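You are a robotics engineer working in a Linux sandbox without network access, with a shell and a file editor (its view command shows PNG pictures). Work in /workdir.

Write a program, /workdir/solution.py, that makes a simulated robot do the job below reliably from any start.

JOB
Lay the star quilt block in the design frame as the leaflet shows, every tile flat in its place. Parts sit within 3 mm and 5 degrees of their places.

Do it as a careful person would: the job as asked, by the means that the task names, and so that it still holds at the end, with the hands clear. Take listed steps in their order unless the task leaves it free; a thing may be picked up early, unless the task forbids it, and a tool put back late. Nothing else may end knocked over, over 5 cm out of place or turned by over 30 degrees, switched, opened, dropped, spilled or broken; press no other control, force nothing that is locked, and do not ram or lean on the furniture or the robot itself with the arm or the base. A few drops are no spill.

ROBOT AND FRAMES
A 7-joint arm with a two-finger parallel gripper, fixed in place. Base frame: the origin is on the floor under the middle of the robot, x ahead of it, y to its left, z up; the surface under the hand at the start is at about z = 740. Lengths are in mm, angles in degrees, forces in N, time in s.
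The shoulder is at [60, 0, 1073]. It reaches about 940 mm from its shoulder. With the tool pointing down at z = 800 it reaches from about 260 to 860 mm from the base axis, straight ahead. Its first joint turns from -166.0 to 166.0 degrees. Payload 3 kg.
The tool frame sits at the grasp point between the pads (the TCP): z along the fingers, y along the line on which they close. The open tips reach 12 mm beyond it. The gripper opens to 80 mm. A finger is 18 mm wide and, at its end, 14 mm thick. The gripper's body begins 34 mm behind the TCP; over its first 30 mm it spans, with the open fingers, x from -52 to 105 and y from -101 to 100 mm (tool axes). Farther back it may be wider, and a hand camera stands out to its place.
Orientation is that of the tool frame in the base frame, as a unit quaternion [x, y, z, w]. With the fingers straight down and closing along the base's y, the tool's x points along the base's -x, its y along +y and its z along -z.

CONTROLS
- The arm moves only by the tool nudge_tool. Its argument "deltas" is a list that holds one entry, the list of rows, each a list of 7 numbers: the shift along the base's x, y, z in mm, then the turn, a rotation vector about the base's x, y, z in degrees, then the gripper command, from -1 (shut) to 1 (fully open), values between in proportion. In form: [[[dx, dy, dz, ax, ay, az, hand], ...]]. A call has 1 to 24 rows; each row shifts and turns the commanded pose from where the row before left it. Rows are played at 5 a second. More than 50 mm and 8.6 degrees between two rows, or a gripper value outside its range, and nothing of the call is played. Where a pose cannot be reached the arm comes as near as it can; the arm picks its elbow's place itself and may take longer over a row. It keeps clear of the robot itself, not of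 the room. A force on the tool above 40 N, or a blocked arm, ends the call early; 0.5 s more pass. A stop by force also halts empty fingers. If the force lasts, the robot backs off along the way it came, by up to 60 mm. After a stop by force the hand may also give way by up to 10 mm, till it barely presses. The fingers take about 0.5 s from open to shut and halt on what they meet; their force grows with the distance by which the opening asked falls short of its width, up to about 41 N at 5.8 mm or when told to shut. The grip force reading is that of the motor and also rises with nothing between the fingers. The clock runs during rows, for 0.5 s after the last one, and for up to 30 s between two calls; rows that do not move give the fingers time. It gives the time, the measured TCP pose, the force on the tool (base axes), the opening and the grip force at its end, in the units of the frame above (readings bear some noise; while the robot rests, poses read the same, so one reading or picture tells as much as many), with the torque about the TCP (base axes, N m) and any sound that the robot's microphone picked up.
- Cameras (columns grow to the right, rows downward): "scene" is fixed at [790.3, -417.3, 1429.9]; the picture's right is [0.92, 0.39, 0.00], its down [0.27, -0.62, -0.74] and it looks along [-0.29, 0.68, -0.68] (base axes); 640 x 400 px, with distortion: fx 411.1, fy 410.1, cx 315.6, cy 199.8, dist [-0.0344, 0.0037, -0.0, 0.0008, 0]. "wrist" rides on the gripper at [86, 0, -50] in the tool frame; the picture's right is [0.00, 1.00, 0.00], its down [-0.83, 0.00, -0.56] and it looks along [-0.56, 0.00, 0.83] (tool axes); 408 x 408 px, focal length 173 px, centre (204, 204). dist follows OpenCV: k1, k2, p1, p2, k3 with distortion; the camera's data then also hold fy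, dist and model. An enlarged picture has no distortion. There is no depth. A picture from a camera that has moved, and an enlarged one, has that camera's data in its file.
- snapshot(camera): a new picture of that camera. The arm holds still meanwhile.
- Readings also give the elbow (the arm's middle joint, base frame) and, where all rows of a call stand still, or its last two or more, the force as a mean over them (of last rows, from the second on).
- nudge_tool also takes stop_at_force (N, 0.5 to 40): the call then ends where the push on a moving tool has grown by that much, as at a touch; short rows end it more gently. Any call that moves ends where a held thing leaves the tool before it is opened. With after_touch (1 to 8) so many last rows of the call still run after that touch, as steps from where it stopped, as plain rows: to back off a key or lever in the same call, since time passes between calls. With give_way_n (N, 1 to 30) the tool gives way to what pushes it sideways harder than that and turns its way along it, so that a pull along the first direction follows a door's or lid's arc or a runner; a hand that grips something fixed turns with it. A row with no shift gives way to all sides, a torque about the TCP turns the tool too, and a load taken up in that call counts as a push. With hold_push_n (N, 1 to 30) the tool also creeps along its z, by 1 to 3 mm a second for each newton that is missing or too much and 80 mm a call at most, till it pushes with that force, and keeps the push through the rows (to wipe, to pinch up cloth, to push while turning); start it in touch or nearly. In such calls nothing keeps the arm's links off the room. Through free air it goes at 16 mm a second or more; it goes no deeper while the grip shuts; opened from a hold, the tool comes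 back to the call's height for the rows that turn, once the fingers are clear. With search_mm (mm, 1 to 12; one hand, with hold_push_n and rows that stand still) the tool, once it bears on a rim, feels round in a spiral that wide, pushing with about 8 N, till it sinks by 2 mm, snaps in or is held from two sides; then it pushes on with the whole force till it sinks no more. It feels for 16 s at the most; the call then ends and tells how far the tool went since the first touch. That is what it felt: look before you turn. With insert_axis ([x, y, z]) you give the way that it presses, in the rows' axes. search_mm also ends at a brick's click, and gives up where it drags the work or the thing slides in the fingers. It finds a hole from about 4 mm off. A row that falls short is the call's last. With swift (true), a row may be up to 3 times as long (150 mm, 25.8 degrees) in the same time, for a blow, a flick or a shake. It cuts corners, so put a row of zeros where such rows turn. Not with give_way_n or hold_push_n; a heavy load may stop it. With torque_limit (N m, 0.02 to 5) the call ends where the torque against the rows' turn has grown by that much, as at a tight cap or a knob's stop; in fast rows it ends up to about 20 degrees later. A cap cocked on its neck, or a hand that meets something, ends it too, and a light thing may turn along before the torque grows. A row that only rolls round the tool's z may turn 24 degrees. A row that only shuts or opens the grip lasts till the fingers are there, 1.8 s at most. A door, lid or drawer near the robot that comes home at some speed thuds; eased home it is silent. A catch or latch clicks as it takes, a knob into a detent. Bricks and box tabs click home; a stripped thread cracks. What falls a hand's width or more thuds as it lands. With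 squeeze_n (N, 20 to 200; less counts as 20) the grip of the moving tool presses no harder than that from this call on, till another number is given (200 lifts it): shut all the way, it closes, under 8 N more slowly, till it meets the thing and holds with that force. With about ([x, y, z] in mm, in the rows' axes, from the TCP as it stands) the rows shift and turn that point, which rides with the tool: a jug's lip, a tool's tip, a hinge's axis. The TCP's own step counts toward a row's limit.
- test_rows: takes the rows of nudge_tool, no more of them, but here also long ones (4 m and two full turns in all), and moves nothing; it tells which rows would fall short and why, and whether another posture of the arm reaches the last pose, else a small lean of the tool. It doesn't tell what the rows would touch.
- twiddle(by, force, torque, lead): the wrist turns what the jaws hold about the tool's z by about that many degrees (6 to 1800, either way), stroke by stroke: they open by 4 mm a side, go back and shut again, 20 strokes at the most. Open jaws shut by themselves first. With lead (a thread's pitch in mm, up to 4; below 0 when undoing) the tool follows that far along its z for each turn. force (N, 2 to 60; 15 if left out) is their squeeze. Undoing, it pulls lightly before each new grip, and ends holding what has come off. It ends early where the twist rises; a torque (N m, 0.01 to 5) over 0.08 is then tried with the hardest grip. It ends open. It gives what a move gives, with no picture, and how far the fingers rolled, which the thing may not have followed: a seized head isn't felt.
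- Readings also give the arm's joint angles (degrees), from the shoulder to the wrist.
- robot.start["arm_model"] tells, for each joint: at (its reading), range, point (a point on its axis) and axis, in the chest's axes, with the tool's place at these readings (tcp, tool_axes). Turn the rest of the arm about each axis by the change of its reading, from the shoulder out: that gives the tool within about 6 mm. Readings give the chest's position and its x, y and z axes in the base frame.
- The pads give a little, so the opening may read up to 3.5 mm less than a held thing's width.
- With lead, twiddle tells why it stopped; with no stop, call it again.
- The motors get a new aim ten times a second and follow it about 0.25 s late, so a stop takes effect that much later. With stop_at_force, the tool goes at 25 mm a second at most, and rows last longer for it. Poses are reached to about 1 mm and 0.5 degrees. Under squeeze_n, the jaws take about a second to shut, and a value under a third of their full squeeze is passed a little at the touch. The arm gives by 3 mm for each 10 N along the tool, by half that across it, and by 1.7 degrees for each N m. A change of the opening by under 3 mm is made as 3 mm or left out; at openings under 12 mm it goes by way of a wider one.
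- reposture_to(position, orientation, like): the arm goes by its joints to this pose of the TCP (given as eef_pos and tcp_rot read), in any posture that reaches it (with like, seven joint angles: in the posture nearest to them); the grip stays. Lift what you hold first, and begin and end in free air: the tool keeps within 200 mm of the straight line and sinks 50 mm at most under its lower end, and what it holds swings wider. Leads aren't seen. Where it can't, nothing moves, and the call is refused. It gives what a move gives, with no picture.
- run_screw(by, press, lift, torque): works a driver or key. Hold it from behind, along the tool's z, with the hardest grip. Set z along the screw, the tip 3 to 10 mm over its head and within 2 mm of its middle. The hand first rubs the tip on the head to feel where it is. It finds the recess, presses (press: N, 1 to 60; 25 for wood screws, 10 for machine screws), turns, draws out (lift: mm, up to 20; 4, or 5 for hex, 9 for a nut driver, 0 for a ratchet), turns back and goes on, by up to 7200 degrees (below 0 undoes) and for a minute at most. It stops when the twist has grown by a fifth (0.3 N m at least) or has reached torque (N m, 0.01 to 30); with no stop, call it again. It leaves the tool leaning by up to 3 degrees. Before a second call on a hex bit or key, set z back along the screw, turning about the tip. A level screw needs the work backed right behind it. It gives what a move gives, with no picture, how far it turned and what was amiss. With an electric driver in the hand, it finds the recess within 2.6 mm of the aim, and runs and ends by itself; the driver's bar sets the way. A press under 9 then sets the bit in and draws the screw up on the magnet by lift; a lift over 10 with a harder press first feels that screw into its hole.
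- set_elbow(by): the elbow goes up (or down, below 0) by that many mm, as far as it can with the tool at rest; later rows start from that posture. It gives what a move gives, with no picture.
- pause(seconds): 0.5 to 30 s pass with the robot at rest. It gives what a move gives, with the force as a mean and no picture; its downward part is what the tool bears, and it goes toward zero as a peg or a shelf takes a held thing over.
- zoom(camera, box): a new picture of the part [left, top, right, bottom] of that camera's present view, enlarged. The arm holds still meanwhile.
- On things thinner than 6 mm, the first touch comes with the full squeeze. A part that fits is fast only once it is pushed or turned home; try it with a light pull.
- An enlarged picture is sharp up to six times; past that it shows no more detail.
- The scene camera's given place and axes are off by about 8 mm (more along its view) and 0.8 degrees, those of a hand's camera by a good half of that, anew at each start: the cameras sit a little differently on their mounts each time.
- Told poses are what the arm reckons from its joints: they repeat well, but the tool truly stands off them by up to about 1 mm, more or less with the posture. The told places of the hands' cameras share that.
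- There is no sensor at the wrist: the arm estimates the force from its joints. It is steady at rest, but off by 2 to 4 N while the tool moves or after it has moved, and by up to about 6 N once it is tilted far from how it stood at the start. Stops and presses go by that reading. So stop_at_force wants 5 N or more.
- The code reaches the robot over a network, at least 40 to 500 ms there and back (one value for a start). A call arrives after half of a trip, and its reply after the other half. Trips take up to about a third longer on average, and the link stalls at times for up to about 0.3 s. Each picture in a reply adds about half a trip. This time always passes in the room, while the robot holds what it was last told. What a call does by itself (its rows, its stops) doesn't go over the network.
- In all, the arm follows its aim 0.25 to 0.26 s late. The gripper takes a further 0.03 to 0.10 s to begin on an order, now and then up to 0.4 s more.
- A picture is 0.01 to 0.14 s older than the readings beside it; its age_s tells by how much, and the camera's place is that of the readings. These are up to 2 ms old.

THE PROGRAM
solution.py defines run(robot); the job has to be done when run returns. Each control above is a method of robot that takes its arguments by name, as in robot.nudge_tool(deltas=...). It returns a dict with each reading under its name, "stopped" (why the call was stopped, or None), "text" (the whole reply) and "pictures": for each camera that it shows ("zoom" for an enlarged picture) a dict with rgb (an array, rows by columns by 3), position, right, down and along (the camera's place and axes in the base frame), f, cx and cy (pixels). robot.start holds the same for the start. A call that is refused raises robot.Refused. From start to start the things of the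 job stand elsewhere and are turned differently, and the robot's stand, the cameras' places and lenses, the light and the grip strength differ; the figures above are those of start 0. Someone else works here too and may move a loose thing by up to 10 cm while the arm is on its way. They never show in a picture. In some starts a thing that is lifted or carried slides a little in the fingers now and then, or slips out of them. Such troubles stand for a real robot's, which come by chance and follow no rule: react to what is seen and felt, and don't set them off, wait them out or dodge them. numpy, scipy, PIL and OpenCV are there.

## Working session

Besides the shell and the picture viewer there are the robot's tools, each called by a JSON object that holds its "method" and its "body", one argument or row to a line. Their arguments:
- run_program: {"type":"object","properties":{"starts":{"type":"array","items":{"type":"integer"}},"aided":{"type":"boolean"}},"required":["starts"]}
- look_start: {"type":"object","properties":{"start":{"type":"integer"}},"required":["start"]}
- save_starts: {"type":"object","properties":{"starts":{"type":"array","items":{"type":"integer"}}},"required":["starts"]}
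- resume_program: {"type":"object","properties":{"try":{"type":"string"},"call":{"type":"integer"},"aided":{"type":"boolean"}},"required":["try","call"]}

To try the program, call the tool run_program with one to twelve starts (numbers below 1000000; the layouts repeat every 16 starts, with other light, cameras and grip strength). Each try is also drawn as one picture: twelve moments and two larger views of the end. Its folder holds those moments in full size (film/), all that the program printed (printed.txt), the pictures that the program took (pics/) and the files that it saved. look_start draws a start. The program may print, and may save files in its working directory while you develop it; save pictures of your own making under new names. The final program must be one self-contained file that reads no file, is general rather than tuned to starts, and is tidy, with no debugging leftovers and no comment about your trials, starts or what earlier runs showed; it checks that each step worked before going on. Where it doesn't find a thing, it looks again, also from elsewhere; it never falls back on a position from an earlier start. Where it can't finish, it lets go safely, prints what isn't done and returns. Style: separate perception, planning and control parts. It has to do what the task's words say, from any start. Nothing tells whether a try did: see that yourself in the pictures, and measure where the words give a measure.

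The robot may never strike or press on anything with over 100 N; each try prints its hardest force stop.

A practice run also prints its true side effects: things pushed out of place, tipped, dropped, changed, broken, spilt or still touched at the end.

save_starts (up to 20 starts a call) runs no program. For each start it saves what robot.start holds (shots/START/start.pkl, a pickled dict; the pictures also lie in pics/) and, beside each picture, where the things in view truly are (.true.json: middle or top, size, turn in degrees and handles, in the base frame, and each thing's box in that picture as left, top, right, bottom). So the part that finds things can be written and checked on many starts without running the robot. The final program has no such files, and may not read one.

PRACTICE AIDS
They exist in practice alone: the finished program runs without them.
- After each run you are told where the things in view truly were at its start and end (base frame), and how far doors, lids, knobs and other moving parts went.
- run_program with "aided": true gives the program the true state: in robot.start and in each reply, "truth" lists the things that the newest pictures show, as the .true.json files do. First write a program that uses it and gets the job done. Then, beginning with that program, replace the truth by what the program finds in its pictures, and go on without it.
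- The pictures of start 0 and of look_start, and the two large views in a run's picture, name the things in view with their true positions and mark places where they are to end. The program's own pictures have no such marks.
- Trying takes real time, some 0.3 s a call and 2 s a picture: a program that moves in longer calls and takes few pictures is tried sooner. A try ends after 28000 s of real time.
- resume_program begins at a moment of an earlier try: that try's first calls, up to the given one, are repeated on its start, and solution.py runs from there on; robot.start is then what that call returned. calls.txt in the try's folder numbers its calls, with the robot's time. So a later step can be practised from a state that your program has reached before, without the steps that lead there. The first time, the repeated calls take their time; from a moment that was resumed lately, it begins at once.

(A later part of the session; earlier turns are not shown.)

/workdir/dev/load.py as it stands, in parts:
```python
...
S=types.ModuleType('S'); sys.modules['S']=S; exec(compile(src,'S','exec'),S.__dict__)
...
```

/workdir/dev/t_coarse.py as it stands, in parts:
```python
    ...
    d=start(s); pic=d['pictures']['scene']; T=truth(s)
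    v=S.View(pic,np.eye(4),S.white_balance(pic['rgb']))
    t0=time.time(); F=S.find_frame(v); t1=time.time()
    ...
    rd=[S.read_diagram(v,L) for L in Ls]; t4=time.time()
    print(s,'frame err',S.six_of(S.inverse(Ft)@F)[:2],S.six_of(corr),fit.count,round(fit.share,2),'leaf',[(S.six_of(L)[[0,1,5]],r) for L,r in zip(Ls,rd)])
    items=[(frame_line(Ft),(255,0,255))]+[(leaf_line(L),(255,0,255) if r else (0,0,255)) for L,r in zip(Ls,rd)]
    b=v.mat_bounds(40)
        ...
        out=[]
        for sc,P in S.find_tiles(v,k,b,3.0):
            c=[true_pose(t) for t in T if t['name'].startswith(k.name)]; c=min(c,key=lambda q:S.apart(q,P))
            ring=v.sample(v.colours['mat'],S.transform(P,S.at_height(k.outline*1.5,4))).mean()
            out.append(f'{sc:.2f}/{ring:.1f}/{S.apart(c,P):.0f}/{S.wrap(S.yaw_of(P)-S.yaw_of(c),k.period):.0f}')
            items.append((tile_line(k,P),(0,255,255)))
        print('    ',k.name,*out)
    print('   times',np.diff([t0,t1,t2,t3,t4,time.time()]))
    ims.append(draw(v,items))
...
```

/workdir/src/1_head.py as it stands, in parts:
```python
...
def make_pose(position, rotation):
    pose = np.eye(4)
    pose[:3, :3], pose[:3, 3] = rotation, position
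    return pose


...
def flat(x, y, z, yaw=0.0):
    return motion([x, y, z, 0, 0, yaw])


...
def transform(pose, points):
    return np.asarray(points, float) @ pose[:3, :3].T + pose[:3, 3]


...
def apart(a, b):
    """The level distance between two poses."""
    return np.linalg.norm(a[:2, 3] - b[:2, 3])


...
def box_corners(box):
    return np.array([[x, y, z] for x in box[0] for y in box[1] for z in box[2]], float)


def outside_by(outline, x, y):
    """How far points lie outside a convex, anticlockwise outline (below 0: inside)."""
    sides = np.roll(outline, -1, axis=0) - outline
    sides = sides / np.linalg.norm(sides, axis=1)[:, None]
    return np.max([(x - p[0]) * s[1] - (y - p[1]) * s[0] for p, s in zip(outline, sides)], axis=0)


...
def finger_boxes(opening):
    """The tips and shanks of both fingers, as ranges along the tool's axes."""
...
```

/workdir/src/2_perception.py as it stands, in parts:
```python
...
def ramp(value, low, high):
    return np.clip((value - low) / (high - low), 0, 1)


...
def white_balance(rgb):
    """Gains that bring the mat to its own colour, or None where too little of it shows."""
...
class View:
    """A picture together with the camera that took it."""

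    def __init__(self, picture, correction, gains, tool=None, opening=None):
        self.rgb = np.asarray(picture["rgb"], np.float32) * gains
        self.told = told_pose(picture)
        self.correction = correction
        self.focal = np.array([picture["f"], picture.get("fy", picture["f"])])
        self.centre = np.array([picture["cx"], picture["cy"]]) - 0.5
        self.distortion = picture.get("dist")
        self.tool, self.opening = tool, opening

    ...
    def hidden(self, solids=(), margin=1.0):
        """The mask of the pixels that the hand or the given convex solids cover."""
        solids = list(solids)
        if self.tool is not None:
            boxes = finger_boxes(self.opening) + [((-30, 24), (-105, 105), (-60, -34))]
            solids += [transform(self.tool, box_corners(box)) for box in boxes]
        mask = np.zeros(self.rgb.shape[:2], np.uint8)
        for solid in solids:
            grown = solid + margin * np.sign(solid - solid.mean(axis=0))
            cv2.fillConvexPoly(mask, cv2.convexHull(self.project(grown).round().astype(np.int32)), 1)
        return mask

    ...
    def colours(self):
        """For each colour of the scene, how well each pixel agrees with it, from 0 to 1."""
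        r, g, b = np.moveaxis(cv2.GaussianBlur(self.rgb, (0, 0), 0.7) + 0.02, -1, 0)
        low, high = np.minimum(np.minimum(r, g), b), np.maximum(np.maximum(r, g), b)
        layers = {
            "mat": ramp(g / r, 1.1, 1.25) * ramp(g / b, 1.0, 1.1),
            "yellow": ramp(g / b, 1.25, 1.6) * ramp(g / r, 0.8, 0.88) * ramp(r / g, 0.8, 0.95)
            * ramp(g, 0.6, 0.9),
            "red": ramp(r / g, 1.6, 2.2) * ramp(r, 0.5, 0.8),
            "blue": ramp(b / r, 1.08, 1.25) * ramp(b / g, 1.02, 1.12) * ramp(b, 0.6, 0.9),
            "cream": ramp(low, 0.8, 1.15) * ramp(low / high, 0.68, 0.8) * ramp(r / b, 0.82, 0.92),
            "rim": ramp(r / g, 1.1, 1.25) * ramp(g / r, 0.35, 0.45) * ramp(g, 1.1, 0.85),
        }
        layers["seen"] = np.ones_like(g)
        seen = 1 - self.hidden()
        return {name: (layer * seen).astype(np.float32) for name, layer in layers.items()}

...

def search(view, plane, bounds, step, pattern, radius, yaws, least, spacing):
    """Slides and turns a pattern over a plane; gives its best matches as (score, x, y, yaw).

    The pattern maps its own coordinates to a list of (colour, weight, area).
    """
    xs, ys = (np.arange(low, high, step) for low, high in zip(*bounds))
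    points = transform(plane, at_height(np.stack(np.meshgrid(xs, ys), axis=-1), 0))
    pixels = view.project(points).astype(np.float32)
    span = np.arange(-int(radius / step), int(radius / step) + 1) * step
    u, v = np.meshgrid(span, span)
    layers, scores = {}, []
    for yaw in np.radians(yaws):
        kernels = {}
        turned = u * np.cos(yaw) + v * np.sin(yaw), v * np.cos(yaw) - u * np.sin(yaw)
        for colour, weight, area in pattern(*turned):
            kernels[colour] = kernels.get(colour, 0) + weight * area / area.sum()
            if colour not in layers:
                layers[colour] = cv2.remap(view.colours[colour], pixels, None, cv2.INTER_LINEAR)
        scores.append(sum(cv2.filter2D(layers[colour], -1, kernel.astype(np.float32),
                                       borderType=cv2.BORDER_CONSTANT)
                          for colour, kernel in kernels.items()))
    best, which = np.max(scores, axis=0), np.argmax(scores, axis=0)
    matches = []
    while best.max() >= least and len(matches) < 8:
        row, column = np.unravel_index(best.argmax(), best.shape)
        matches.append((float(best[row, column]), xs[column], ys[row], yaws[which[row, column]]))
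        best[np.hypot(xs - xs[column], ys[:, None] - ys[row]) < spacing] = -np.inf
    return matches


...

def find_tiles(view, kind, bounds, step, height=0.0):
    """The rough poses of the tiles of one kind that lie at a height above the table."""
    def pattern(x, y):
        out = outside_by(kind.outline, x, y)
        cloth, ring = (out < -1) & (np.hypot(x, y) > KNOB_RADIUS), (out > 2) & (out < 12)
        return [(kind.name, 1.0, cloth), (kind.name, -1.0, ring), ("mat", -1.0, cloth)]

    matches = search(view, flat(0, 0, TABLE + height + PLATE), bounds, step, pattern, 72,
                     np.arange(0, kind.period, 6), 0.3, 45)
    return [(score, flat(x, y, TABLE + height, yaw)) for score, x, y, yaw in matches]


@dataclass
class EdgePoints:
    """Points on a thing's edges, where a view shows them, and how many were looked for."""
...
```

```bash
cd /workdir/src; python3 - <<'E'
import re
s=open('2_perception.py').read()
s=s.replace('''"red": ramp(r / g, 1.6, 2.2) * ramp(r, 0.5, 0.8),''','''"red": ramp(r / g, 1.2, 1.5) * ramp(r - g, 0.25, 0.5) * ramp(g / b, 1.75, 1.45),''')
a=s.index('def find_tiles'); b=s.index('@dataclass\nclass EdgePoints')
s=s[:a]+'''def find_tiles(view, kind, bounds, step, height=0.0, on_mat=True):
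    """The rough poses of the tiles of one kind that lie at a height above the table."""
    def blob(x, y):
        out = np.hypot(x, y)
        return [(kind.name, 1.0, out < 20), (kind.name, -1.0, (out > 45) & (out < 55)),
                ("mat", 0.5 * on_mat, (out > 45) & (out < 55))]

    def shape(x, y):
        out = outside_by(kind.outline, x, y)
        cloth, ring = (out < -1) & (np.hypot(x, y) > KNOB_RADIUS), (out > 2) & (out < 10)
        return [(kind.name, 1.0, cloth), (kind.name, -1.0, ring), ("mat", -1.0, cloth),
                ("mat", 0.5 * on_mat, ring)]

    plane, found = flat(0, 0, TABLE + height + PLATE), []
    for _, *spot in search(view, plane, bounds, 4.0, blob, 56, [0], 0.25 + 0.2 * on_mat, 40):
        window = np.array(spot[:2]) - 72, np.array(spot[:2]) + 72
        found += search(view, plane, window, step, shape, 56, np.arange(0, kind.period, 6),
                        0.4 + 0.4 * on_mat, 500, within=22)
    poses = []
    for _, x, y, yaw in sorted(found, reverse=True):
        pose = flat(x, y, TABLE + height, yaw)
        if all(apart(pose, other) > 30 for other in poses):
            poses.append(pose)
    return poses


'''+s[b:]
s=s.replace("yaws, least, spacing):","yaws, least, spacing, within=np.inf):")
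s=s.replace('''    matches = []
    while best.max() >= least and len(matches) < 8:''','''    best[np.hypot(xs - xs.mean(), ys[:, None] - ys.mean()) > within] = -np.inf
    matches = []
    while best.max() >= least and len(matches) < 10:''')
s=s.replace('''    The pattern maps its own coordinates to a list of (colour, weight, area).
''','''    The pattern maps its own coordinates to a list of (colour, weight, area). Matches lie `spacing`
    apart at least, and `within` that distance of the middle of the bounds.
''')
s=s.replace('''tool=None, opening=None):''','''tool=None, covers=()):''').replace("self.tool, self.opening = tool, opening","self.tool, self.covers = tool, list(covers)")
s=s.replace('''        solids = list(solids)
        if self.tool is not None:
            boxes = finger_boxes(self.opening) + [((-30, 24), (-105, 105), (-60, -34))]
            solids += [transform(self.tool, box_corners(box)) for box in boxes]
''','').replace("for solid in solids:\n            grown","for solid in [*self.covers, *solids]:\n            grown")
s=s.replace('''        layers["seen"] = np.ones_like(g)
''','')
open('2_perception.py','w').write(s)
E
cd ../dev; python3 - <<'E'
s=open('t_coarse.py').read()
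s=s.replace("for sc,P in S.find_tiles(v,k,b,3.0):","for P in S.find_tiles(v,k,b,3.0):").replace("{sc:.2f}/","")
s=s.replace("v=S.View(pic,np.eye(4),S.white_balance(pic['rgb']))","tool=S.make_pose(d['eef_pos'],S.Rotation.from_quat(d['tcp_rot']).as_matrix()); v=S.View(pic,np.eye(4),S.white_balance(pic['rgb']),tool,[S.transform(tool,S.box_corners(b)) for b in [((-20,20),(-75,75),(-40,22)),((-45,45),(-112,112),(-130,-26))]])")
s=s.replace("print('    ',k.name,*out)","print('  ',k.name,*out,end='')").replace("print('   times'","print('\\n   times'").replace("for L,r in zip(Ls,rd)])\n","for L,r in zip(Ls[:1],rd)])\n")
open('t_coarse.py','w').write(s)
E
python3 t_coarse.py
```

```text
0 frame err [ -1.55 -16.96] [ 7.29 -1.41 -7.87  0.02  0.38  0.39] 160 1.0 leaf [(array([627.  , 468.  , -50.54]), (False, array([ 6., -2.])))]
   yellow 1.0/2/-2   red 1.0/2/1 1.0/2/0 1.0/1/2 1.0/4/-3   cream 1.0/4/1 1.0/2/-2 1.0/1/-1 1.0/2/1 0.7/129/7 0.7/264/7   blue 1.0/1/2 1.0/2/2 1.0/1/1 1.0/2/3
   times [0.56 0.06 0.54 0.06 1.51]
1 frame err [-11.92   2.01] [ 2.37  0.71 -1.74 -0.48  0.03 -0.18] 160 1.0 leaf [(array([706.  , 536.  , -44.44]), (False, array([6., 0.])))]
   yellow 0.9/2/-3   red 1.0/1/-3 1.0/3/-2 1.0/3/-1 0.9/1/-1   cream 1.0/4/2 1.0/371/-118 0.7/280/-27 0.6/355/111   blue 1.0/5/-1 1.0/3/-2
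   times [0.43 0.05 0.51 0.06 1.51]
2 frame err [11.21  6.57] [ 2.54  3.12  4.87 -0.42 -0.41 -0.41] 160 1.0 leaf [(array([664.  , 575.  , -38.63]), None)]
   yellow 1.0/3/1   red 1.0/2/-4 1.0/4/-2 1.0/3/1 1.0/3/-3   cream 1.0/1/-1 1.0/2/3 1.0/4/-1 1.0/4/0   blue 0.8/1/1 1.0/1/2 1.0/2/-3 1.0/4/1
   times [0.5  0.05 0.51 0.02 1.51]
3 frame err [-5.83 -0.11] [-5.66  4.1   6.74 -0.1   0.46  0.17] 160 1.0 leaf [(array([477.  , 669.  , -38.03]), (False, array([29.,  5.])))]
   yellow 1.0/2/-3   red 1.0/1/0 1.0/3/2 1.0/4/-3 1.0/4/-2   cream 1.0/2/-2 1.0/3/2 1.0/3/3 1.0/64/-171 0.7/218/99   blue 1.0/3/0 1.0/1/0 1.0/1/2 1.0/1/-2
   times [0.52 0.05 0.53 0.04 1.51]
4 frame err [ 2.12 -7.78] [ 4.33  3.18 -1.47 -0.15  0.11 -0.09] 160 1.0 leaf [(array([714.  , 576.  , -53.77]), (False, array([ 4., -1.])))]
   yellow 1.0/1/-1   red 1.0/1/-0 1.0/2/2 1.0/3/-3 1.0/2/0   cream 0.7/0/2 1.0/2/1 1.0/2/-2 1.0/2/-2 0.9/375/56 0.6/503/-38   blue 1.0/2/-1 1.0/0/2 1.0/0/1 1.0/2/2
   times [0.5  0.05 0.54 0.06 1.51]
5 frame err [-15.06 -12.09] [11.78  2.92 18.41  0.44  0.14 -0.45] 160 1.0 leaf [(array([732.  , 593.  , -47.02]), (False, array([10.,  1.])))]
   yellow 1.0/3/1   red 1.0/4/2 1.0/4/-1 1.0/1/1 1.0/2/-1   cream 1.0/3/-3 1.0/3/-2 1.0/2/-2 1.0/3/3 1.0/310/-39   blue 1.0/3/-1 1.0/2/1 1.0/1/-2 1.0/1/-2
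   times [0.47 0.06 0.54 0.06 1.6 ]
6 frame err [-26.95 -22.53] [-1.74 -0.32 -0.29  0.69 -0.51  0.2 ] 160 1.0 leaf [(array([777.  , 466.  , -41.71]), (False, array([-7., -2.])))]
   yellow 1.0/2/4   red 1.0/2/-1 1.0/2/2 1.0/1/0 0.7/1/3   cream 1.0/2/-1 1.0/2/4 1.0/1/0 1.0/2/2 0.9/238/102   blue 1.0/1/-2 0.8/1/1
   times [0.43 0.06 0.56 0.04 1.58]
7 frame err [17. -2.] [ 4.89  2.14  5.39  0.64 -0.46  0.1 ] 160 1.0 leaf [(array([923. , 158. , -92.4]), (False, array([9., 1.])))]
   yellow 1.0/2/-1   red 1.0/3/0 1.0/4/-1 1.0/2/-2   cream 1.0/1/1 0.7/1/1 1.0/2/1 0.9/351/13   blue 1.0/1/1 1.0/1/2 0.8/3/2 0.5/3/1
   times [0.36 0.06 0.58 0.07 1.56]
8 frame err [-16.32  -3.25] [-2.93  4.55  1.32 -0.32  0.82  0.12] 160 1.0 leaf [(array([562.  , 732.  , -49.68]), (False, array([ 7., -2.])))]
   yellow 1.0/1/-2   red 1.0/3/3 1.0/2/-1 1.0/0/-1 1.0/3/-3   cream 1.0/2/1 0.7/0/2 1.0/1/-1 1.0/1/-2 0.7/332/-16   blue 1.0/2/-1 1.0/2/3 1.0/0/-3 1.0/2/0
   times [0.46 0.05 0.55 0.06 1.53]
9 frame err [-28.28  25.46] [  4.92   0.53 -14.89   0.74   1.37   0.41] 160 1.0 leaf [(array([707.  , 556.  , -61.13]), (False, array([-8.,  1.])))]
   yellow 0.8/2/-3   red 1.0/2/-2 1.0/1/-1   cream 1.0/0/2 1.0/1/-1 1.0/2/-3 0.7/2/-0 1.0/184/-130   blue 1.0/2/3 1.0/1/-3 1.0/1/4 1.0/2/3
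   times [0.45 0.05 0.53 0.06 1.52]
10 frame err [-17.32  16.68] [ 0.45 -0.91  5.34  0.03  1.04 -0.23] 160 1.0 leaf [(array([653.  , 622.  , -52.56]), (False, array([-10.,   1.])))]
   yellow 1.0/2/-3   red 1.0/1/-1 1.0/1/2 1.0/2/-1 1.0/0/-4   cream 1.0/3/1 1.0/3/3 1.0/2/1 1.0/3/4 0.7/299/-83   blue 1.0/1/-2 0.8/1/-2 1.0/2/-1 1.0/1/4
   times [0.71 0.06 0.54 0.06 1.55]
11 frame err [-8.53  2.68] [ 3.6  -0.85  8.64 -0.1   0.1   0.1 ] 159 0.99 leaf [(array([640.  , 445.  , -47.53]), (False, array([-6., -2.])))]
   yellow 1.0/3/0   red 1.0/2/1 1.0/1/0 1.0/3/-3 0.9/1/2   cream 1.0/2/3 1.0/3/1 1.0/3/3 1.0/1/-3 0.7/353/-39   blue 1.0/2/2 1.0/1/-1 0.8/3/3 1.0/3/2
   times [0.45 0.05 0.52 0.06 1.47]
12 frame err [ 2.83 13.6 ] [ 1.51 -0.78  5.54 -0.45  0.34 -0.19] 160 1.0 leaf [(array([744.  , 399.  , -49.52]), (False, array([-9.,  0.])))]
   yellow 0.9/3/-3   red 1.0/2/-1 1.0/2/-5 0.7/2/-3 1.0/1/-5   cream 1.0/3/1 1.0/2/0 1.0/2/-2 1.0/0/-3 0.9/253/-14   blue 1.0/2/-1 1.0/1/-2 0.8/1/1 1.0/1/1
   times [0.49 0.05 0.53 0.04 1.5 ]
13 frame err [-3.37 15.29] [ 7.8  -1.65  8.39 -0.49  0.26  0.52] 160 1.0 leaf [(array([478.  , 568.  , -46.65]), (False, array([-3., -2.])))]
   yellow 1.0/1/-2   red 1.0/1/-1 0.7/1/-3 1.0/1/-3 1.0/1/1   cream 1.0/1/0 1.0/3/0 1.0/3/-1 1.0/4/1 1.0/176/-162 0.7/314/175   blue 1.0/1/3 1.0/3/-1 1.0/1/0 1.0/4/-1
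   times [0.49 0.06 0.52 0.06 1.51]
14 frame err [-41.11 -12.78] [  4.05   1.56 -20.4    1.09  -0.02   0.67] 160 1.0 leaf [(array([749.  , 675.  , -54.37]), (False, array([-7.,  0.])))]
   yellow 1.0/2/4   red 1.0/3/-4 1.0/2/-2 1.0/4/1 1.0/1/2   cream 1.0/1/-2 1.0/2/2 1.0/1/1 0.7/2/-3 0.7/443/105 0.7/218/-172   blue 1.0/4/-2 1.0/0/1 0.8/1/-1 1.0/4/0
   times [0.47 0.06 0.51 0.06 1.51]
15 frame err [-31.75  -4.09] [ -1.     0.83 -11.93   0.75   0.77   1.07] 160 1.0 leaf [(array([678.  , 667.  , -38.73]), (False, array([-7.,  0.])))]
   yellow 1.0/1/2   red 1.0/3/0 1.0/2/-2 1.0/5/1 0.7/2/0   cream 1.0/1/1 1.0/1/1 1.0/1/-2 1.0/2/-2 1.0/114/-116 0.7/330/-56 0.7/270/154   blue 1.0/1/-1 0.7/1/1 1.0/1/1 1.0/2/0
   times [0.48 0.05 0.55 0.06 1.54]
```

```bash
cd /workdir; ls; ls runs dev src; cat src/1_head.py
```

```text
dev
pics
runs
shots
solution.py
src
start0
dev:
base.py
col.py
geo.py
leaf.py
load.py
sheet.py
t_coarse.py
tilegeo.py
tomo.py

runs:
002_start0
003_start13
003_start2
004_start0
005_start0
005_start12
005_start14
005_start8

src:
1_head.py
2_perception.py
"""Lays the star quilt block in the design frame, in the order and pattern of the leaflet.

Lengths are in mm and angles in degrees. A pose is a 4 x 4 matrix. The origin of a tile is on its
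underside below the knob, that of the frame on the table below its middle, and that of the leaflet
in the middle of its foot, with y pointing away from the reader.
"""
from dataclasses import dataclass
from functools import cached_property

import cv2
import numpy as np
from scipy.ndimage import gaussian_filter1d, map_coordinates
from scipy.optimize import least_squares
from scipy.spatial.transform import Rotation

# ----------------------------------------------------------------------------------------------
# The kit
# ----------------------------------------------------------------------------------------------

TABLE = 740.0
CELL = 60.0
FRAME_OUTER, FRAME_INNER, FRAME_FLOOR, FRAME_TOP = 105.0, 90.0, 9.0, 16.0
CHAMFER_WIDTH, CHAMFER_HEIGHT = 2.0, 3.0
PLATE, KNOB_TOP, KNOB_RADIUS = 8.0, 23.0, 7.0
PLAY = 0.3
KNOB_INSET = CELL / (2 + np.sqrt(2))
SQUARE = (CELL / 2 - PLAY) * np.array([[-1, -1], [1, -1], [1, 1], [-1, 1]])
TRIANGLE = (KNOB_INSET - PLAY) * np.array([[-1, -1], [1 + np.sqrt(2), -1], [-1, 1 + np.sqrt(2)]])
LEAFLET_HALF, LEAFLET_LENGTH, LEAFLET_LEAN = 210.0, 297.0, 63.0
DIAGRAM_AT, DIAGRAM_CELL = np.array([128.0, 69.0]), 28.5


@dataclass(frozen=True, eq=False)
class Kind:
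    """A sort of tile. `contrast` weighs R, G and B so that its cloth stands out from all else."""
    name: str
    outline: np.ndarray
    period: int
    contrast: tuple


YELLOW = Kind("yellow", SQUARE, 90, (0, 1, -1))
RED = Kind("red", TRIANGLE, 360, (1, -1, 0))
CREAM = Kind("cream", TRIANGLE, 360, (0, 0, 1))
BLUE = Kind("blue", SQUARE, 90, (0, 0, 1))
STEPS = (YELLOW, RED, CREAM, BLUE)


@dataclass(eq=False)
class Tile:
    """A tile that is not yet laid, with its pose in the base frame."""
    kind: Kind
    pose: np.ndarray
    failures: int = 0


@dataclass(eq=False)
class Slot:
    """The place of one tile, with its pose in the design frame."""
    kind: Kind
    pose: np.ndarray
    filled: bool = False


def star_slots(mirrored):
    """The thirteen places of the block, for either way round that the star's points may lean."""
    side = -1 if mirrored else 1
    shift = CELL / 2 - KNOB_INSET
    lean = 90 if mirrored else 0
    slots = [Slot(YELLOW, flat(0, 0, FRAME_FLOOR))]
    for quarter in range(4):
        turn = flat(0, 0, FRAME_FLOOR, 90 * quarter)
        slots += [Slot(RED, turn @ flat(-side * shift, CELL - shift, 0, lean)),
                  Slot(CREAM, turn @ flat(side * shift, CELL + shift, 0, lean + 180)),
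                  Slot(BLUE, turn @ flat(CELL, CELL, 0))]
    return slots


# ----------------------------------------------------------------------------------------------
# Geometry
# ----------------------------------------------------------------------------------------------

def make_pose(position, rotation):
    pose = np.eye(4)
    pose[:3, :3], pose[:3, 3] = rotation, position
    return pose


def motion(six):
    """The pose of a shift and a rotation vector."""
    return make_pose(six[:3], Rotation.from_rotvec(six[3:6], degrees=True).as_matrix())


def six_of(pose):
    return np.r_[pose[:3, 3], Rotation.from_matrix(pose[:3, :3]).as_rotvec(degrees=True)]


def flat(x, y, z, yaw=0.0):
    return motion([x, y, z, 0, 0, yaw])


def shifted(pose, x=0.0, y=0.0, z=0.0):
    return flat(x, y, z) @ pose


def inverse(pose):
    return np.linalg.inv(pose)


def transform(pose, points):
    return np.asarray(points, float) @ pose[:3, :3].T + pose[:3, 3]


def yaw_of(pose):
    return np.degrees(np.arctan2(pose[1, 0], pose[0, 0]))


def slope_of(pose):
    return np.degrees(np.arccos(min(1.0, abs(pose[2, 2]))))


def apart(a, b):
    """The level distance between two poses."""
    return np.linalg.norm(a[:2, 3] - b[:2, 3])


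def wrap(angle, period=360):
    return (angle + period / 2) % period - period / 2


def at_height(points, z):
    points = np.asarray(points, float)
    return np.concatenate([points, np.full(points.shape[:-1] + (1,), z)], axis=-1)


def circle(radius, count=12):
    angles = np.linspace(0, 2 * np.pi, count, endpoint=False)
    return radius * np.c_[np.cos(angles), np.sin(angles)]


def box_corners(box):
    return np.array([[x, y, z] for x in box[0] for y in box[1] for z in box[2]], float)


def outside_by(outline, x, y):
    """How far points lie outside a convex, anticlockwise outline (below 0: inside)."""
    sides = np.roll(outline, -1, axis=0) - outline
    sides = sides / np.linalg.norm(sides, axis=1)[:, None]
    return np.max([(x - p[0]) * s[1] - (y - p[1]) * s[0] for p, s in zip(outline, sides)], axis=0)


def leaflet_face(leaflet):
    return leaflet @ motion([0, 0, 0, LEAFLET_LEAN, 0, 0])


def tile_solids(kind, pose):
    """The plate and the knob of a tile, each as the corner points of a convex solid."""
    parts = ((kind.outline, 0, PLATE), (circle(KNOB_RADIUS), PLATE, KNOB_TOP))
    return [transform(pose, np.vstack([at_height(rim, low), at_height(rim, high)]))
            for rim, low, high in parts]


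def finger_boxes(opening):
    """The tips and shanks of both fingers, as ranges along the tool's axes."""
    half = opening / 2
    return [((-width, width), sorted((side * (half + near), side * (half + far))), along)
            for side in (-1, 1)
            for width, near, far, along in ((9, 0, 14, (-9, 12)), (10, 6, 22, (-20, -9)),
                                            (11, 10, 32, (-36, -20)))]
```

```bash
cd /workdir; cat src/2_perception.py
```

```text
# ----------------------------------------------------------------------------------------------
# Perception
# ----------------------------------------------------------------------------------------------

MAT_COLOUR = np.array([0.61, 1.0, 0.80], np.float32)


def ramp(value, low, high):
    return np.clip((value - low) / (high - low), 0, 1)


def told_pose(picture):
    axes = np.c_[picture["right"], picture["down"], picture["along"]]
    return make_pose(picture["position"], Rotation.from_matrix(axes).as_matrix())


def white_balance(rgb):
    """Gains that bring the mat to its own colour, or None where too little of it shows."""
    pixels = rgb.reshape(-1, 3).astype(np.float32)
    mat = (pixels[:, 1] > 1.2 * pixels[:, 0]) & (pixels[:, 1] > 1.08 * pixels[:, 2])
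    mat &= pixels[:, 1] > 25
    if mat.mean() < 0.04:
        return None
    return MAT_COLOUR / np.median(pixels[mat], axis=0)


class View:
    """A picture together with the camera that took it."""

    def __init__(self, picture, correction, gains, tool=None, covers=()):
        self.rgb = np.asarray(picture["rgb"], np.float32) * gains
        self.told = told_pose(picture)
        self.correction = correction
        self.focal = np.array([picture["f"], picture.get("fy", picture["f"])])
        self.centre = np.array([picture["cx"], picture["cy"]]) - 0.5
        self.distortion = picture.get("dist")
        self.tool, self.covers = tool, list(covers)

    @property
    def pose(self):
        return self.told @ self.correction

    def project(self, points, correction=None):
        """The pixels of points; far out of the picture for those that it can't show."""
        pose = self.pose if correction is None else self.told @ correction
        local = (np.asarray(points, float) - pose[:3, 3]) @ pose[:3, :3]
        xy = local[..., :2] / np.maximum(local[..., 2:], 1e-3)
        xy = np.clip(xy, -30, 30)
        if self.distortion is not None:
            k1, k2, p1, p2, k3 = self.distortion
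            x, y = xy[..., 0], xy[..., 1]
            r2 = np.minimum(x * x + y * y, 2.0)
            radial = 1 + r2 * (k1 + r2 * (k2 + r2 * k3))
            xy = np.stack([x * radial + 2 * p1 * x * y + p2 * (r2 + 2 * x * x),
                           y * radial + 2 * p2 * x * y + p1 * (r2 + 2 * y * y)], axis=-1)
        return xy * self.focal + self.centre

    def hidden(self, solids=(), margin=1.0):
        """The mask of the pixels that the hand or the given convex solids cover."""
        mask = np.zeros(self.rgb.shape[:2], np.uint8)
        for solid in [*self.covers, *solids]:
            grown = solid + margin * np.sign(solid - solid.mean(axis=0))
            cv2.fillConvexPoly(mask, cv2.convexHull(self.project(grown).round().astype(np.int32)), 1)
        return mask

    def sample(self, image, points, outside=0.0):
        """The values of an image of this view at points in space."""
        pixels = self.project(points)
        return map_coordinates(image, [pixels[..., 1], pixels[..., 0]], order=1, cval=outside)

    @cached_property
    def colours(self):
        """For each colour of the scene, how well each pixel agrees with it, from 0 to 1."""
        r, g, b = np.moveaxis(cv2.GaussianBlur(self.rgb, (0, 0), 0.7) + 0.02, -1, 0)
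        low, high = np.minimum(np.minimum(r, g), b), np.maximum(np.maximum(r, g), b)
        layers = {
            "mat": ramp(g / r, 1.1, 1.25) * ramp(g / b, 1.0, 1.1),
            "yellow": ramp(g / b, 1.25, 1.6) * ramp(g / r, 0.8, 0.88) * ramp(r / g, 0.8, 0.95)
            * ramp(g, 0.6, 0.9),
            "red": ramp(r / g, 1.2, 1.5) * ramp(r - g, 0.25, 0.5) * ramp(g / b, 1.75, 1.45),
            "blue": ramp(b / r, 1.08, 1.25) * ramp(b / g, 1.02, 1.12) * ramp(b, 0.6, 0.9),
            "cream": ramp(low, 0.8, 1.15) * ramp(low / high, 0.68, 0.8) * ramp(r / b, 0.82, 0.92),
            "rim": ramp(r / g, 1.1, 1.25) * ramp(g / r, 0.35, 0.45) * ramp(g, 1.1, 0.85),
        }
        seen = 1 - self.hidden()
        return {name: (layer * seen).astype(np.float32) for name, layer in layers.items()}

    def mat_bounds(self, border):
        """The corners of the part of the table on which this view shows the mat, or None."""
        axis = np.arange(-1300, 1300, 20.0)
        grid = np.stack(np.meshgrid(axis, axis), axis=-1)
        mat = (self.sample(self.colours["mat"], at_height(grid, TABLE)) > 0.7).astype(np.uint8)
        cells = grid[cv2.morphologyEx(mat, cv2.MORPH_OPEN, np.ones((2, 2), np.uint8)) > 0]
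        return (cells.min(axis=0) - border, cells.max(axis=0) + border) if len(cells) else None

    def shows_mat(self, places, radius):
        """The share of bare mat that this view shows round each of the places."""
        disc = np.vstack([circle(radius), circle(radius / 2, 6)])
        points = at_height(np.asarray(places)[..., None, :] + disc, TABLE + PLATE / 2)
        return self.sample(self.colours["mat"], points).mean(axis=-1)


def search(view, plane, bounds, step, pattern, radius, yaws, least, spacing, within=np.inf):
    """Slides and turns a pattern over a plane; gives its best matches as (score, x, y, yaw).

    The pattern maps its own coordinates to a list of (colour, weight, area). Matches lie `spacing`
    apart at least, and `within` that distance of the middle of the bounds.
    """
    xs, ys = (np.arange(low, high, step) for low, high in zip(*bounds))
    points = transform(plane, at_height(np.stack(np.meshgrid(xs, ys), axis=-1), 0))
    pixels = view.project(points).astype(np.float32)
    span = np.arange(-int(radius / step), int(radius / step) + 1) * step
    u, v = np.meshgrid(span, span)
    layers, scores = {}, []
    for yaw in np.radians(yaws):
        kernels = {}
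        turned = u * np.cos(yaw) + v * np.sin(yaw), v * np.cos(yaw) - u * np.sin(yaw)
        for colour, weight, area in pattern(*turned):
            kernels[colour] = kernels.get(colour, 0) + weight * area / area.sum()
            if colour not in layers:
                layers[colour] = cv2.remap(view.colours[colour], pixels, None, cv2.INTER_LINEAR)
        scores.append(sum(cv2.filter2D(layers[colour], -1, kernel.astype(np.float32),
                                       borderType=cv2.BORDER_CONSTANT)
                          for colour, kernel in kernels.items()))
    best, which = np.max(scores, axis=0), np.argmax(scores, axis=0)
    best[np.hypot(xs - xs.mean(), ys[:, None] - ys.mean()) > within] = -np.inf
    matches = []
    while best.max() >= least and len(matches) < 10:
        row, column = np.unravel_index(best.argmax(), best.shape)
        matches.append((float(best[row, column]), xs[column], ys[row], yaws[which[row, column]]))
        best[np.hypot(xs - xs[column], ys[:, None] - ys[row]) < spacing] = -np.inf
    return matches


def find_frame(view):
    """The rough pose of the design frame: a brown square ring with mat round it, none inside."""
    def pattern(x, y):
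        ring = np.maximum(abs(x), abs(y))
        return [("rim", 0.6, (ring > FRAME_INNER + 2) & (ring < FRAME_OUTER - 1)),
                ("mat", 0.4, (ring > FRAME_OUTER + 3) & (ring < FRAME_OUTER + 22)),
                ("mat", -0.6, ring < FRAME_OUTER), ("rim", -0.4, ring < FRAME_INNER - 10)]

    bounds = view.mat_bounds(130)
    matches = bounds and search(view, flat(0, 0, TABLE + FRAME_TOP), bounds, 3.0, pattern, 182,
                                np.arange(0, 90, 3), 0.45, 200)
    return flat(*matches[0][1:3], TABLE, matches[0][3]) if matches else None


def find_leaflet(view, frame):
    """The pose of the leaflet, from its foot: a line with paper behind it and mat round it."""
    def pattern(x, y):
        ends = (abs(x) > LEAFLET_HALF + 8) & (abs(x) < LEAFLET_HALF + 50) & (y > -15) & (y < 15)
        along = abs(x) < LEAFLET_HALF
        return [("mat", 0.3, along & (y > -25) & (y < -3)), ("mat", 0.3, ends),
                ("cream", 0.4, along & (y > 3) & (y < 25)),
                ("mat", -0.5, along & (y > 3) & (y < 60))]

    middle = frame[:2, 3]
    facing = np.degrees(np.arctan2(middle[1], middle[0])) - 90
    matches = search(view, flat(0, 0, TABLE), (middle - 700, middle + 700), 4.0, pattern, 265,
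                     facing + np.arange(-60, 61, 2), 0.6, 150)
    return [flat(x, y, TABLE, yaw) for _, x, y, yaw in matches[:3]]


def read_diagram(view, leaflet):
    """Reads the leaflet's view from above: (whether the star is mirrored, its offset), or None."""
    def pattern_for(mirrored):
        def pattern(x, y):
            block = at_height(np.stack([x, y], axis=-1) * CELL / DIAGRAM_CELL, 0)
            areas = {kind: np.zeros(x.shape, bool) for kind in STEPS}
            for slot in star_slots(mirrored):
                local = transform(inverse(slot.pose), block)
                areas[slot.kind] |= outside_by(slot.kind.outline, local[..., 0], local[..., 1]) < -2
            return [("yellow", 0.25, areas[YELLOW]), ("blue", 0.25, areas[BLUE]),
                    ("red", 0.5, areas[RED]), ("red", -0.5, areas[CREAM])]
        return pattern

    def red_in(mirrored, where):
        knobs = [slot.pose @ flat(0, 0, 0) for slot in star_slots(mirrored) if slot.kind is RED]
        tips = np.array([transform(knob, at_height(0.55 * TRIANGLE, 0)) for knob in knobs])
        tips = tips.reshape(-1, 3)[:, :2]
        tips = tips[np.abs(tips).max(axis=1) > CELL]
        spots = (tips[:, None] + circle(3, 6)) * DIAGRAM_CELL / CELL + where
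        return view.sample(view.colours["red"], transform(face, at_height(spots, 0))).mean()

    face = leaflet_face(leaflet)
    found = [(match, mirrored) for mirrored in (False, True)
             for match in search(view, face, (DIAGRAM_AT - 95, DIAGRAM_AT + 95), 1.0,
                                 pattern_for(mirrored), 45, [0], 0.45, 500)]
    if not found:
        return None
    (_, x, y, _), mirrored = max(found)
    if red_in(mirrored, (x, y)) < red_in(not mirrored, (x, y)) + 0.15:
        return None
    return mirrored, np.array([x, y]) - DIAGRAM_AT


def find_tiles(view, kind, bounds, step, height=0.0, on_mat=True):
    """The rough poses of the tiles of one kind that lie at a height above the table."""
    def blob(x, y):
        out = np.hypot(x, y)
        return [(kind.name, 1.0, out < 20), (kind.name, -1.0, (out > 45) & (out < 55)),
                ("mat", 0.5 * on_mat, (out > 45) & (out < 55))]

    def shape(x, y):
        out = outside_by(kind.outline, x, y)
        cloth, ring = (out < -1) & (np.hypot(x, y) > KNOB_RADIUS), (out > 2) & (out < 10)
        return [(kind.name, 1.0, cloth), (kind.name, -1.0, ring), ("mat", -1.0, cloth),
                ("mat", 0.5 * on_mat, ring)]

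    plane, found = flat(0, 0, TABLE + height + PLATE), []
    for _, *spot in search(view, plane, bounds, 4.0, blob, 56, [0], 0.25 + 0.2 * on_mat, 40):
        window = np.array(spot[:2]) - 72, np.array(spot[:2]) + 72
        found += search(view, plane, window, step, shape, 56, np.arange(0, kind.period, 6),
                        0.4 + 0.4 * on_mat, 500, within=22)
    poses = []
    for _, x, y, yaw in sorted(found, reverse=True):
        pose = flat(x, y, TABLE + height, yaw)
        if all(apart(pose, other) > 30 for other in poses):
            poses.append(pose)
    return poses


@dataclass
class EdgePoints:
    """Points on a thing's edges, where a view shows them, and how many were looked for."""
    view: View
    model: np.ndarray
    normal: np.ndarray
    found: np.ndarray
    sought: int

    def errors(self, pose, correction=None):
        pixels = self.view.project(transform(pose, self.model), correction)
        return np.sum((pixels - self.found) * self.normal, axis=1)


def trace_edges(view, image, hidden, pose, edges, reach, least_inside, least_step):
    """Finds where an image steps down near each edge, given as (start, end, outward direction).

    Each edge is first settled as a whole straight line, so that the print on the cloth and the
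    things behind it can't lead single points astray.
    """
    rows, sought = [np.zeros((0, 7))], 0
    for start, end, outward in edges:
        model = np.linspace(start, end, 44)[2:-2]
        points = transform(pose, model)
        shown = view.sample(hidden.astype(np.float32), points, outside=1.0) < 0.01
        if shown.sum() < 4:
            continue
        model, pixels = model[shown], view.project(points[shown])
        along = pixels[-1] - pixels[0]
        if np.linalg.norm(along) < 6:
            continue
        share = (pixels - pixels[0]) @ along / (along @ along)
        along /= np.linalg.norm(along)
        normal = np.array([along[1], -along[0]])
        scale = (view.project(transform(pose, model + outward)) - pixels) @ normal
        normal *= np.sign(scale.mean())
        width = int(2 * np.clip(reach * np.abs(scale).max(), 2.0, 30.0))
        offsets = np.arange(-width - 6, width + 7) / 2
        grid = (pixels[:, None, None] + offsets[:, None, None] * normal
                + np.arange(-1.5, 2)[:, None] * along)
        profile = map_coordinates(image, [grid[..., 1], grid[..., 0]], order=1,
                                  mode="nearest").mean(axis=2)
        step = -5 * gaussian_filter1d(profile, 1.5, axis=1, order=1)
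        inside = ramp(np.roll(profile, 3, axis=1), least_inside - 0.1, least_inside + 0.1)
        vote = np.clip(step, 0, 3 * least_step) * inside
        ends = np.arange(6, 2 * width + 7)
        lines = np.rint(ends[:, None, None] * (1 - share) + ends[:, None] * share).astype(int)
        lines = lines.reshape(-1, len(share)).clip(6, ends[-1])
        index = np.arange(len(share))
        nearness = 1 - 0.25 * np.mean(offsets[lines] ** 2, axis=1) / offsets[-1] ** 2
        line = lines[np.argmax(vote[index, lines].sum(axis=1) * nearness)]
        peak = line - 2 + step[index[:, None], line[:, None] + np.arange(-2, 3)].argmax(axis=1)
        before, top, after = (step[index, peak + k] for k in (-1, 0, 1))
        good = (top > least_step) & (top >= before) & (top >= after) & (inside[index, peak] > 0.5)
        fine = offsets[peak] + 0.25 * (before - after) / np.minimum(before - 2 * top + after, -1e-6)
        sought += len(model)
        rows.append(np.c_[model, np.tile(normal, (len(model), 1)),
                          pixels + fine[:, None] * normal][good])
    rows = np.vstack(rows)
    return EdgePoints(view, rows[:, :3], rows[:, 3:5], rows[:, 5:], sought)


def trace_frame(view, frame, reach, solids=()):
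    """The outer and inner outline of the frame's rim, as far as they stand against other things."""
    eye = transform(inverse(frame), view.pose[:3, 3])
    edges = []
    for quarter in range(4):
        turn = flat(0, 0, 0, 90 * quarter)
        out, _, up = transform(inverse(turn), eye)
        lines = [(FRAME_OUTER, FRAME_TOP, 1)] if out < FRAME_OUTER else []
        if out > FRAME_INNER + 5:
            steep = (up - FRAME_TOP) * CHAMFER_WIDTH > (out - FRAME_INNER) * CHAMFER_HEIGHT
            lines.append((FRAME_INNER, FRAME_TOP - CHAMFER_HEIGHT, -1) if steep
                         else (FRAME_INNER + CHAMFER_WIDTH, FRAME_TOP, -1))
        edges += [transform(turn, [[x, -x, z], [x, x, z], [way, 0, 0]]) for x, z, way in lines]
    image = view.rgb[..., 0] - view.rgb[..., 1]
    return trace_edges(view, image, view.hidden(solids, 2.0), frame, edges, reach, 0.0, 0.07)


def trace_tile(view, kind, pose, reach, solids=()):
    """The outline of a tile's cloth."""
    hidden = view.hidden([tile_solids(kind, pose)[1], *solids], 1.5)
    image = view.rgb @ np.array(kind.contrast, np.float32)
    rings = np.vstack([share * np.linspace(a, b, 12) for share in (0.6, 0.7, 0.8)
                       for a, b in zip(kind.outline, np.roll(kind.outline, -1, axis=0))])
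    cloth = transform(pose, at_height(rings, PLATE))
    values = view.sample(image, cloth)[view.sample(hidden.astype(np.float32), cloth, 1.0) < 0.01]
    level = max(np.percentile(values, 65), 0.25) if len(values) else np.inf
    corners = at_height(kind.outline, PLATE)
    edges = [(a, b, np.cross(b - a, [0, 0, 1]) / np.linalg.norm(b - a))
             for a, b in zip(corners, np.roll(corners, -1, axis=0))]
    return trace_edges(view, image / level, hidden, pose, edges, reach, 0.58, 0.15)


@dataclass
class Fit:
    """A fitted pose, with the number and the share of the edge points that agree with it."""
    pose: np.ndarray
    count: int
    share: float


EDGE_NOISE = 0.4


def robust(errors):
    """Pixel errors, scaled by their noise and flattened where they are large."""
    return np.sign(errors) * np.sqrt(np.log1p((errors / EDGE_NOISE) ** 2))


def agreement(traces, errors):
    count = int(np.sum(np.abs(errors) < 2 * EDGE_NOISE))
    return count, count / max(1, sum(trace.sought for trace in traces))


def fit_pose(trace, views, guess, spread, reaches):
    """Fits a thing to its edges; `spread` tells how far each of its six freedoms may be off."""
    def errors(six):
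        return np.concatenate([t.errors(guess @ motion(six)) for t in traces])

    six = np.zeros(6)
    for reach in reaches:
        traces = [trace(view, guess @ motion(six), reach) for view in views]
        six = least_squares(lambda s: np.r_[errors(s) / EDGE_NOISE / 3, s / spread], six,
                            loss="soft_l1", max_nfev=20).x
        six = least_squares(lambda s: np.r_[robust(errors(s)), s / spread], six, max_nfev=20).x
    return Fit(guess @ motion(six), *agreement(traces, errors(six)))


def fit_frame(views, guess, spread, reaches, solids=()):
    return fit_pose(lambda view, pose, reach: trace_frame(view, pose, reach, solids),
                    views, guess, np.array(spread), reaches)


def fit_tile(views, kind, guess, spread, reaches, solids=()):
    return fit_pose(lambda view, pose, reach: trace_tile(view, kind, pose, reach, solids),
                    views, guess, np.array(spread), reaches)


def calibrate(views, outlines, frame, spread):
    """Finds the camera's offset from its told place, and the frame, from views of the frame.

    `outlines` are rough poses of the frame, one as each view shows it. `spread` tells how far the
    camera's six freedoms and the frame's x, y and yaw may be off.
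    """
    def unpack(x):
        return frame @ flat(x[6], x[7], 0, x[8]), motion(x[:6])

    def errors(x):
        return np.concatenate([trace.errors(*unpack(x)) for trace in traces])

    traces = []
    for view, outline in zip(views, outlines):
        outline = outline @ flat(0, 0, 0, 90 * round((yaw_of(frame) - yaw_of(outline)) / 90))
        outline = fit_frame([view], outline, (20, 20, 15, 2, 2, 5), (14, 6, 3)).pose
        traces.append(trace_frame(view, outline, 1.5))
    x = np.zeros(9)
    x = least_squares(lambda v: np.r_[errors(v) / EDGE_NOISE, v / spread], x, loss="soft_l1").x
    x = least_squares(lambda v: np.r_[robust(errors(v)), v / spread], x).x
    pose, correction = unpack(x)
    shares = [agreement([trace], trace.errors(pose, correction))[1] for trace in traces]
    return correction, Fit(pose, agreement(traces, errors(x))[0], min(shares))
```

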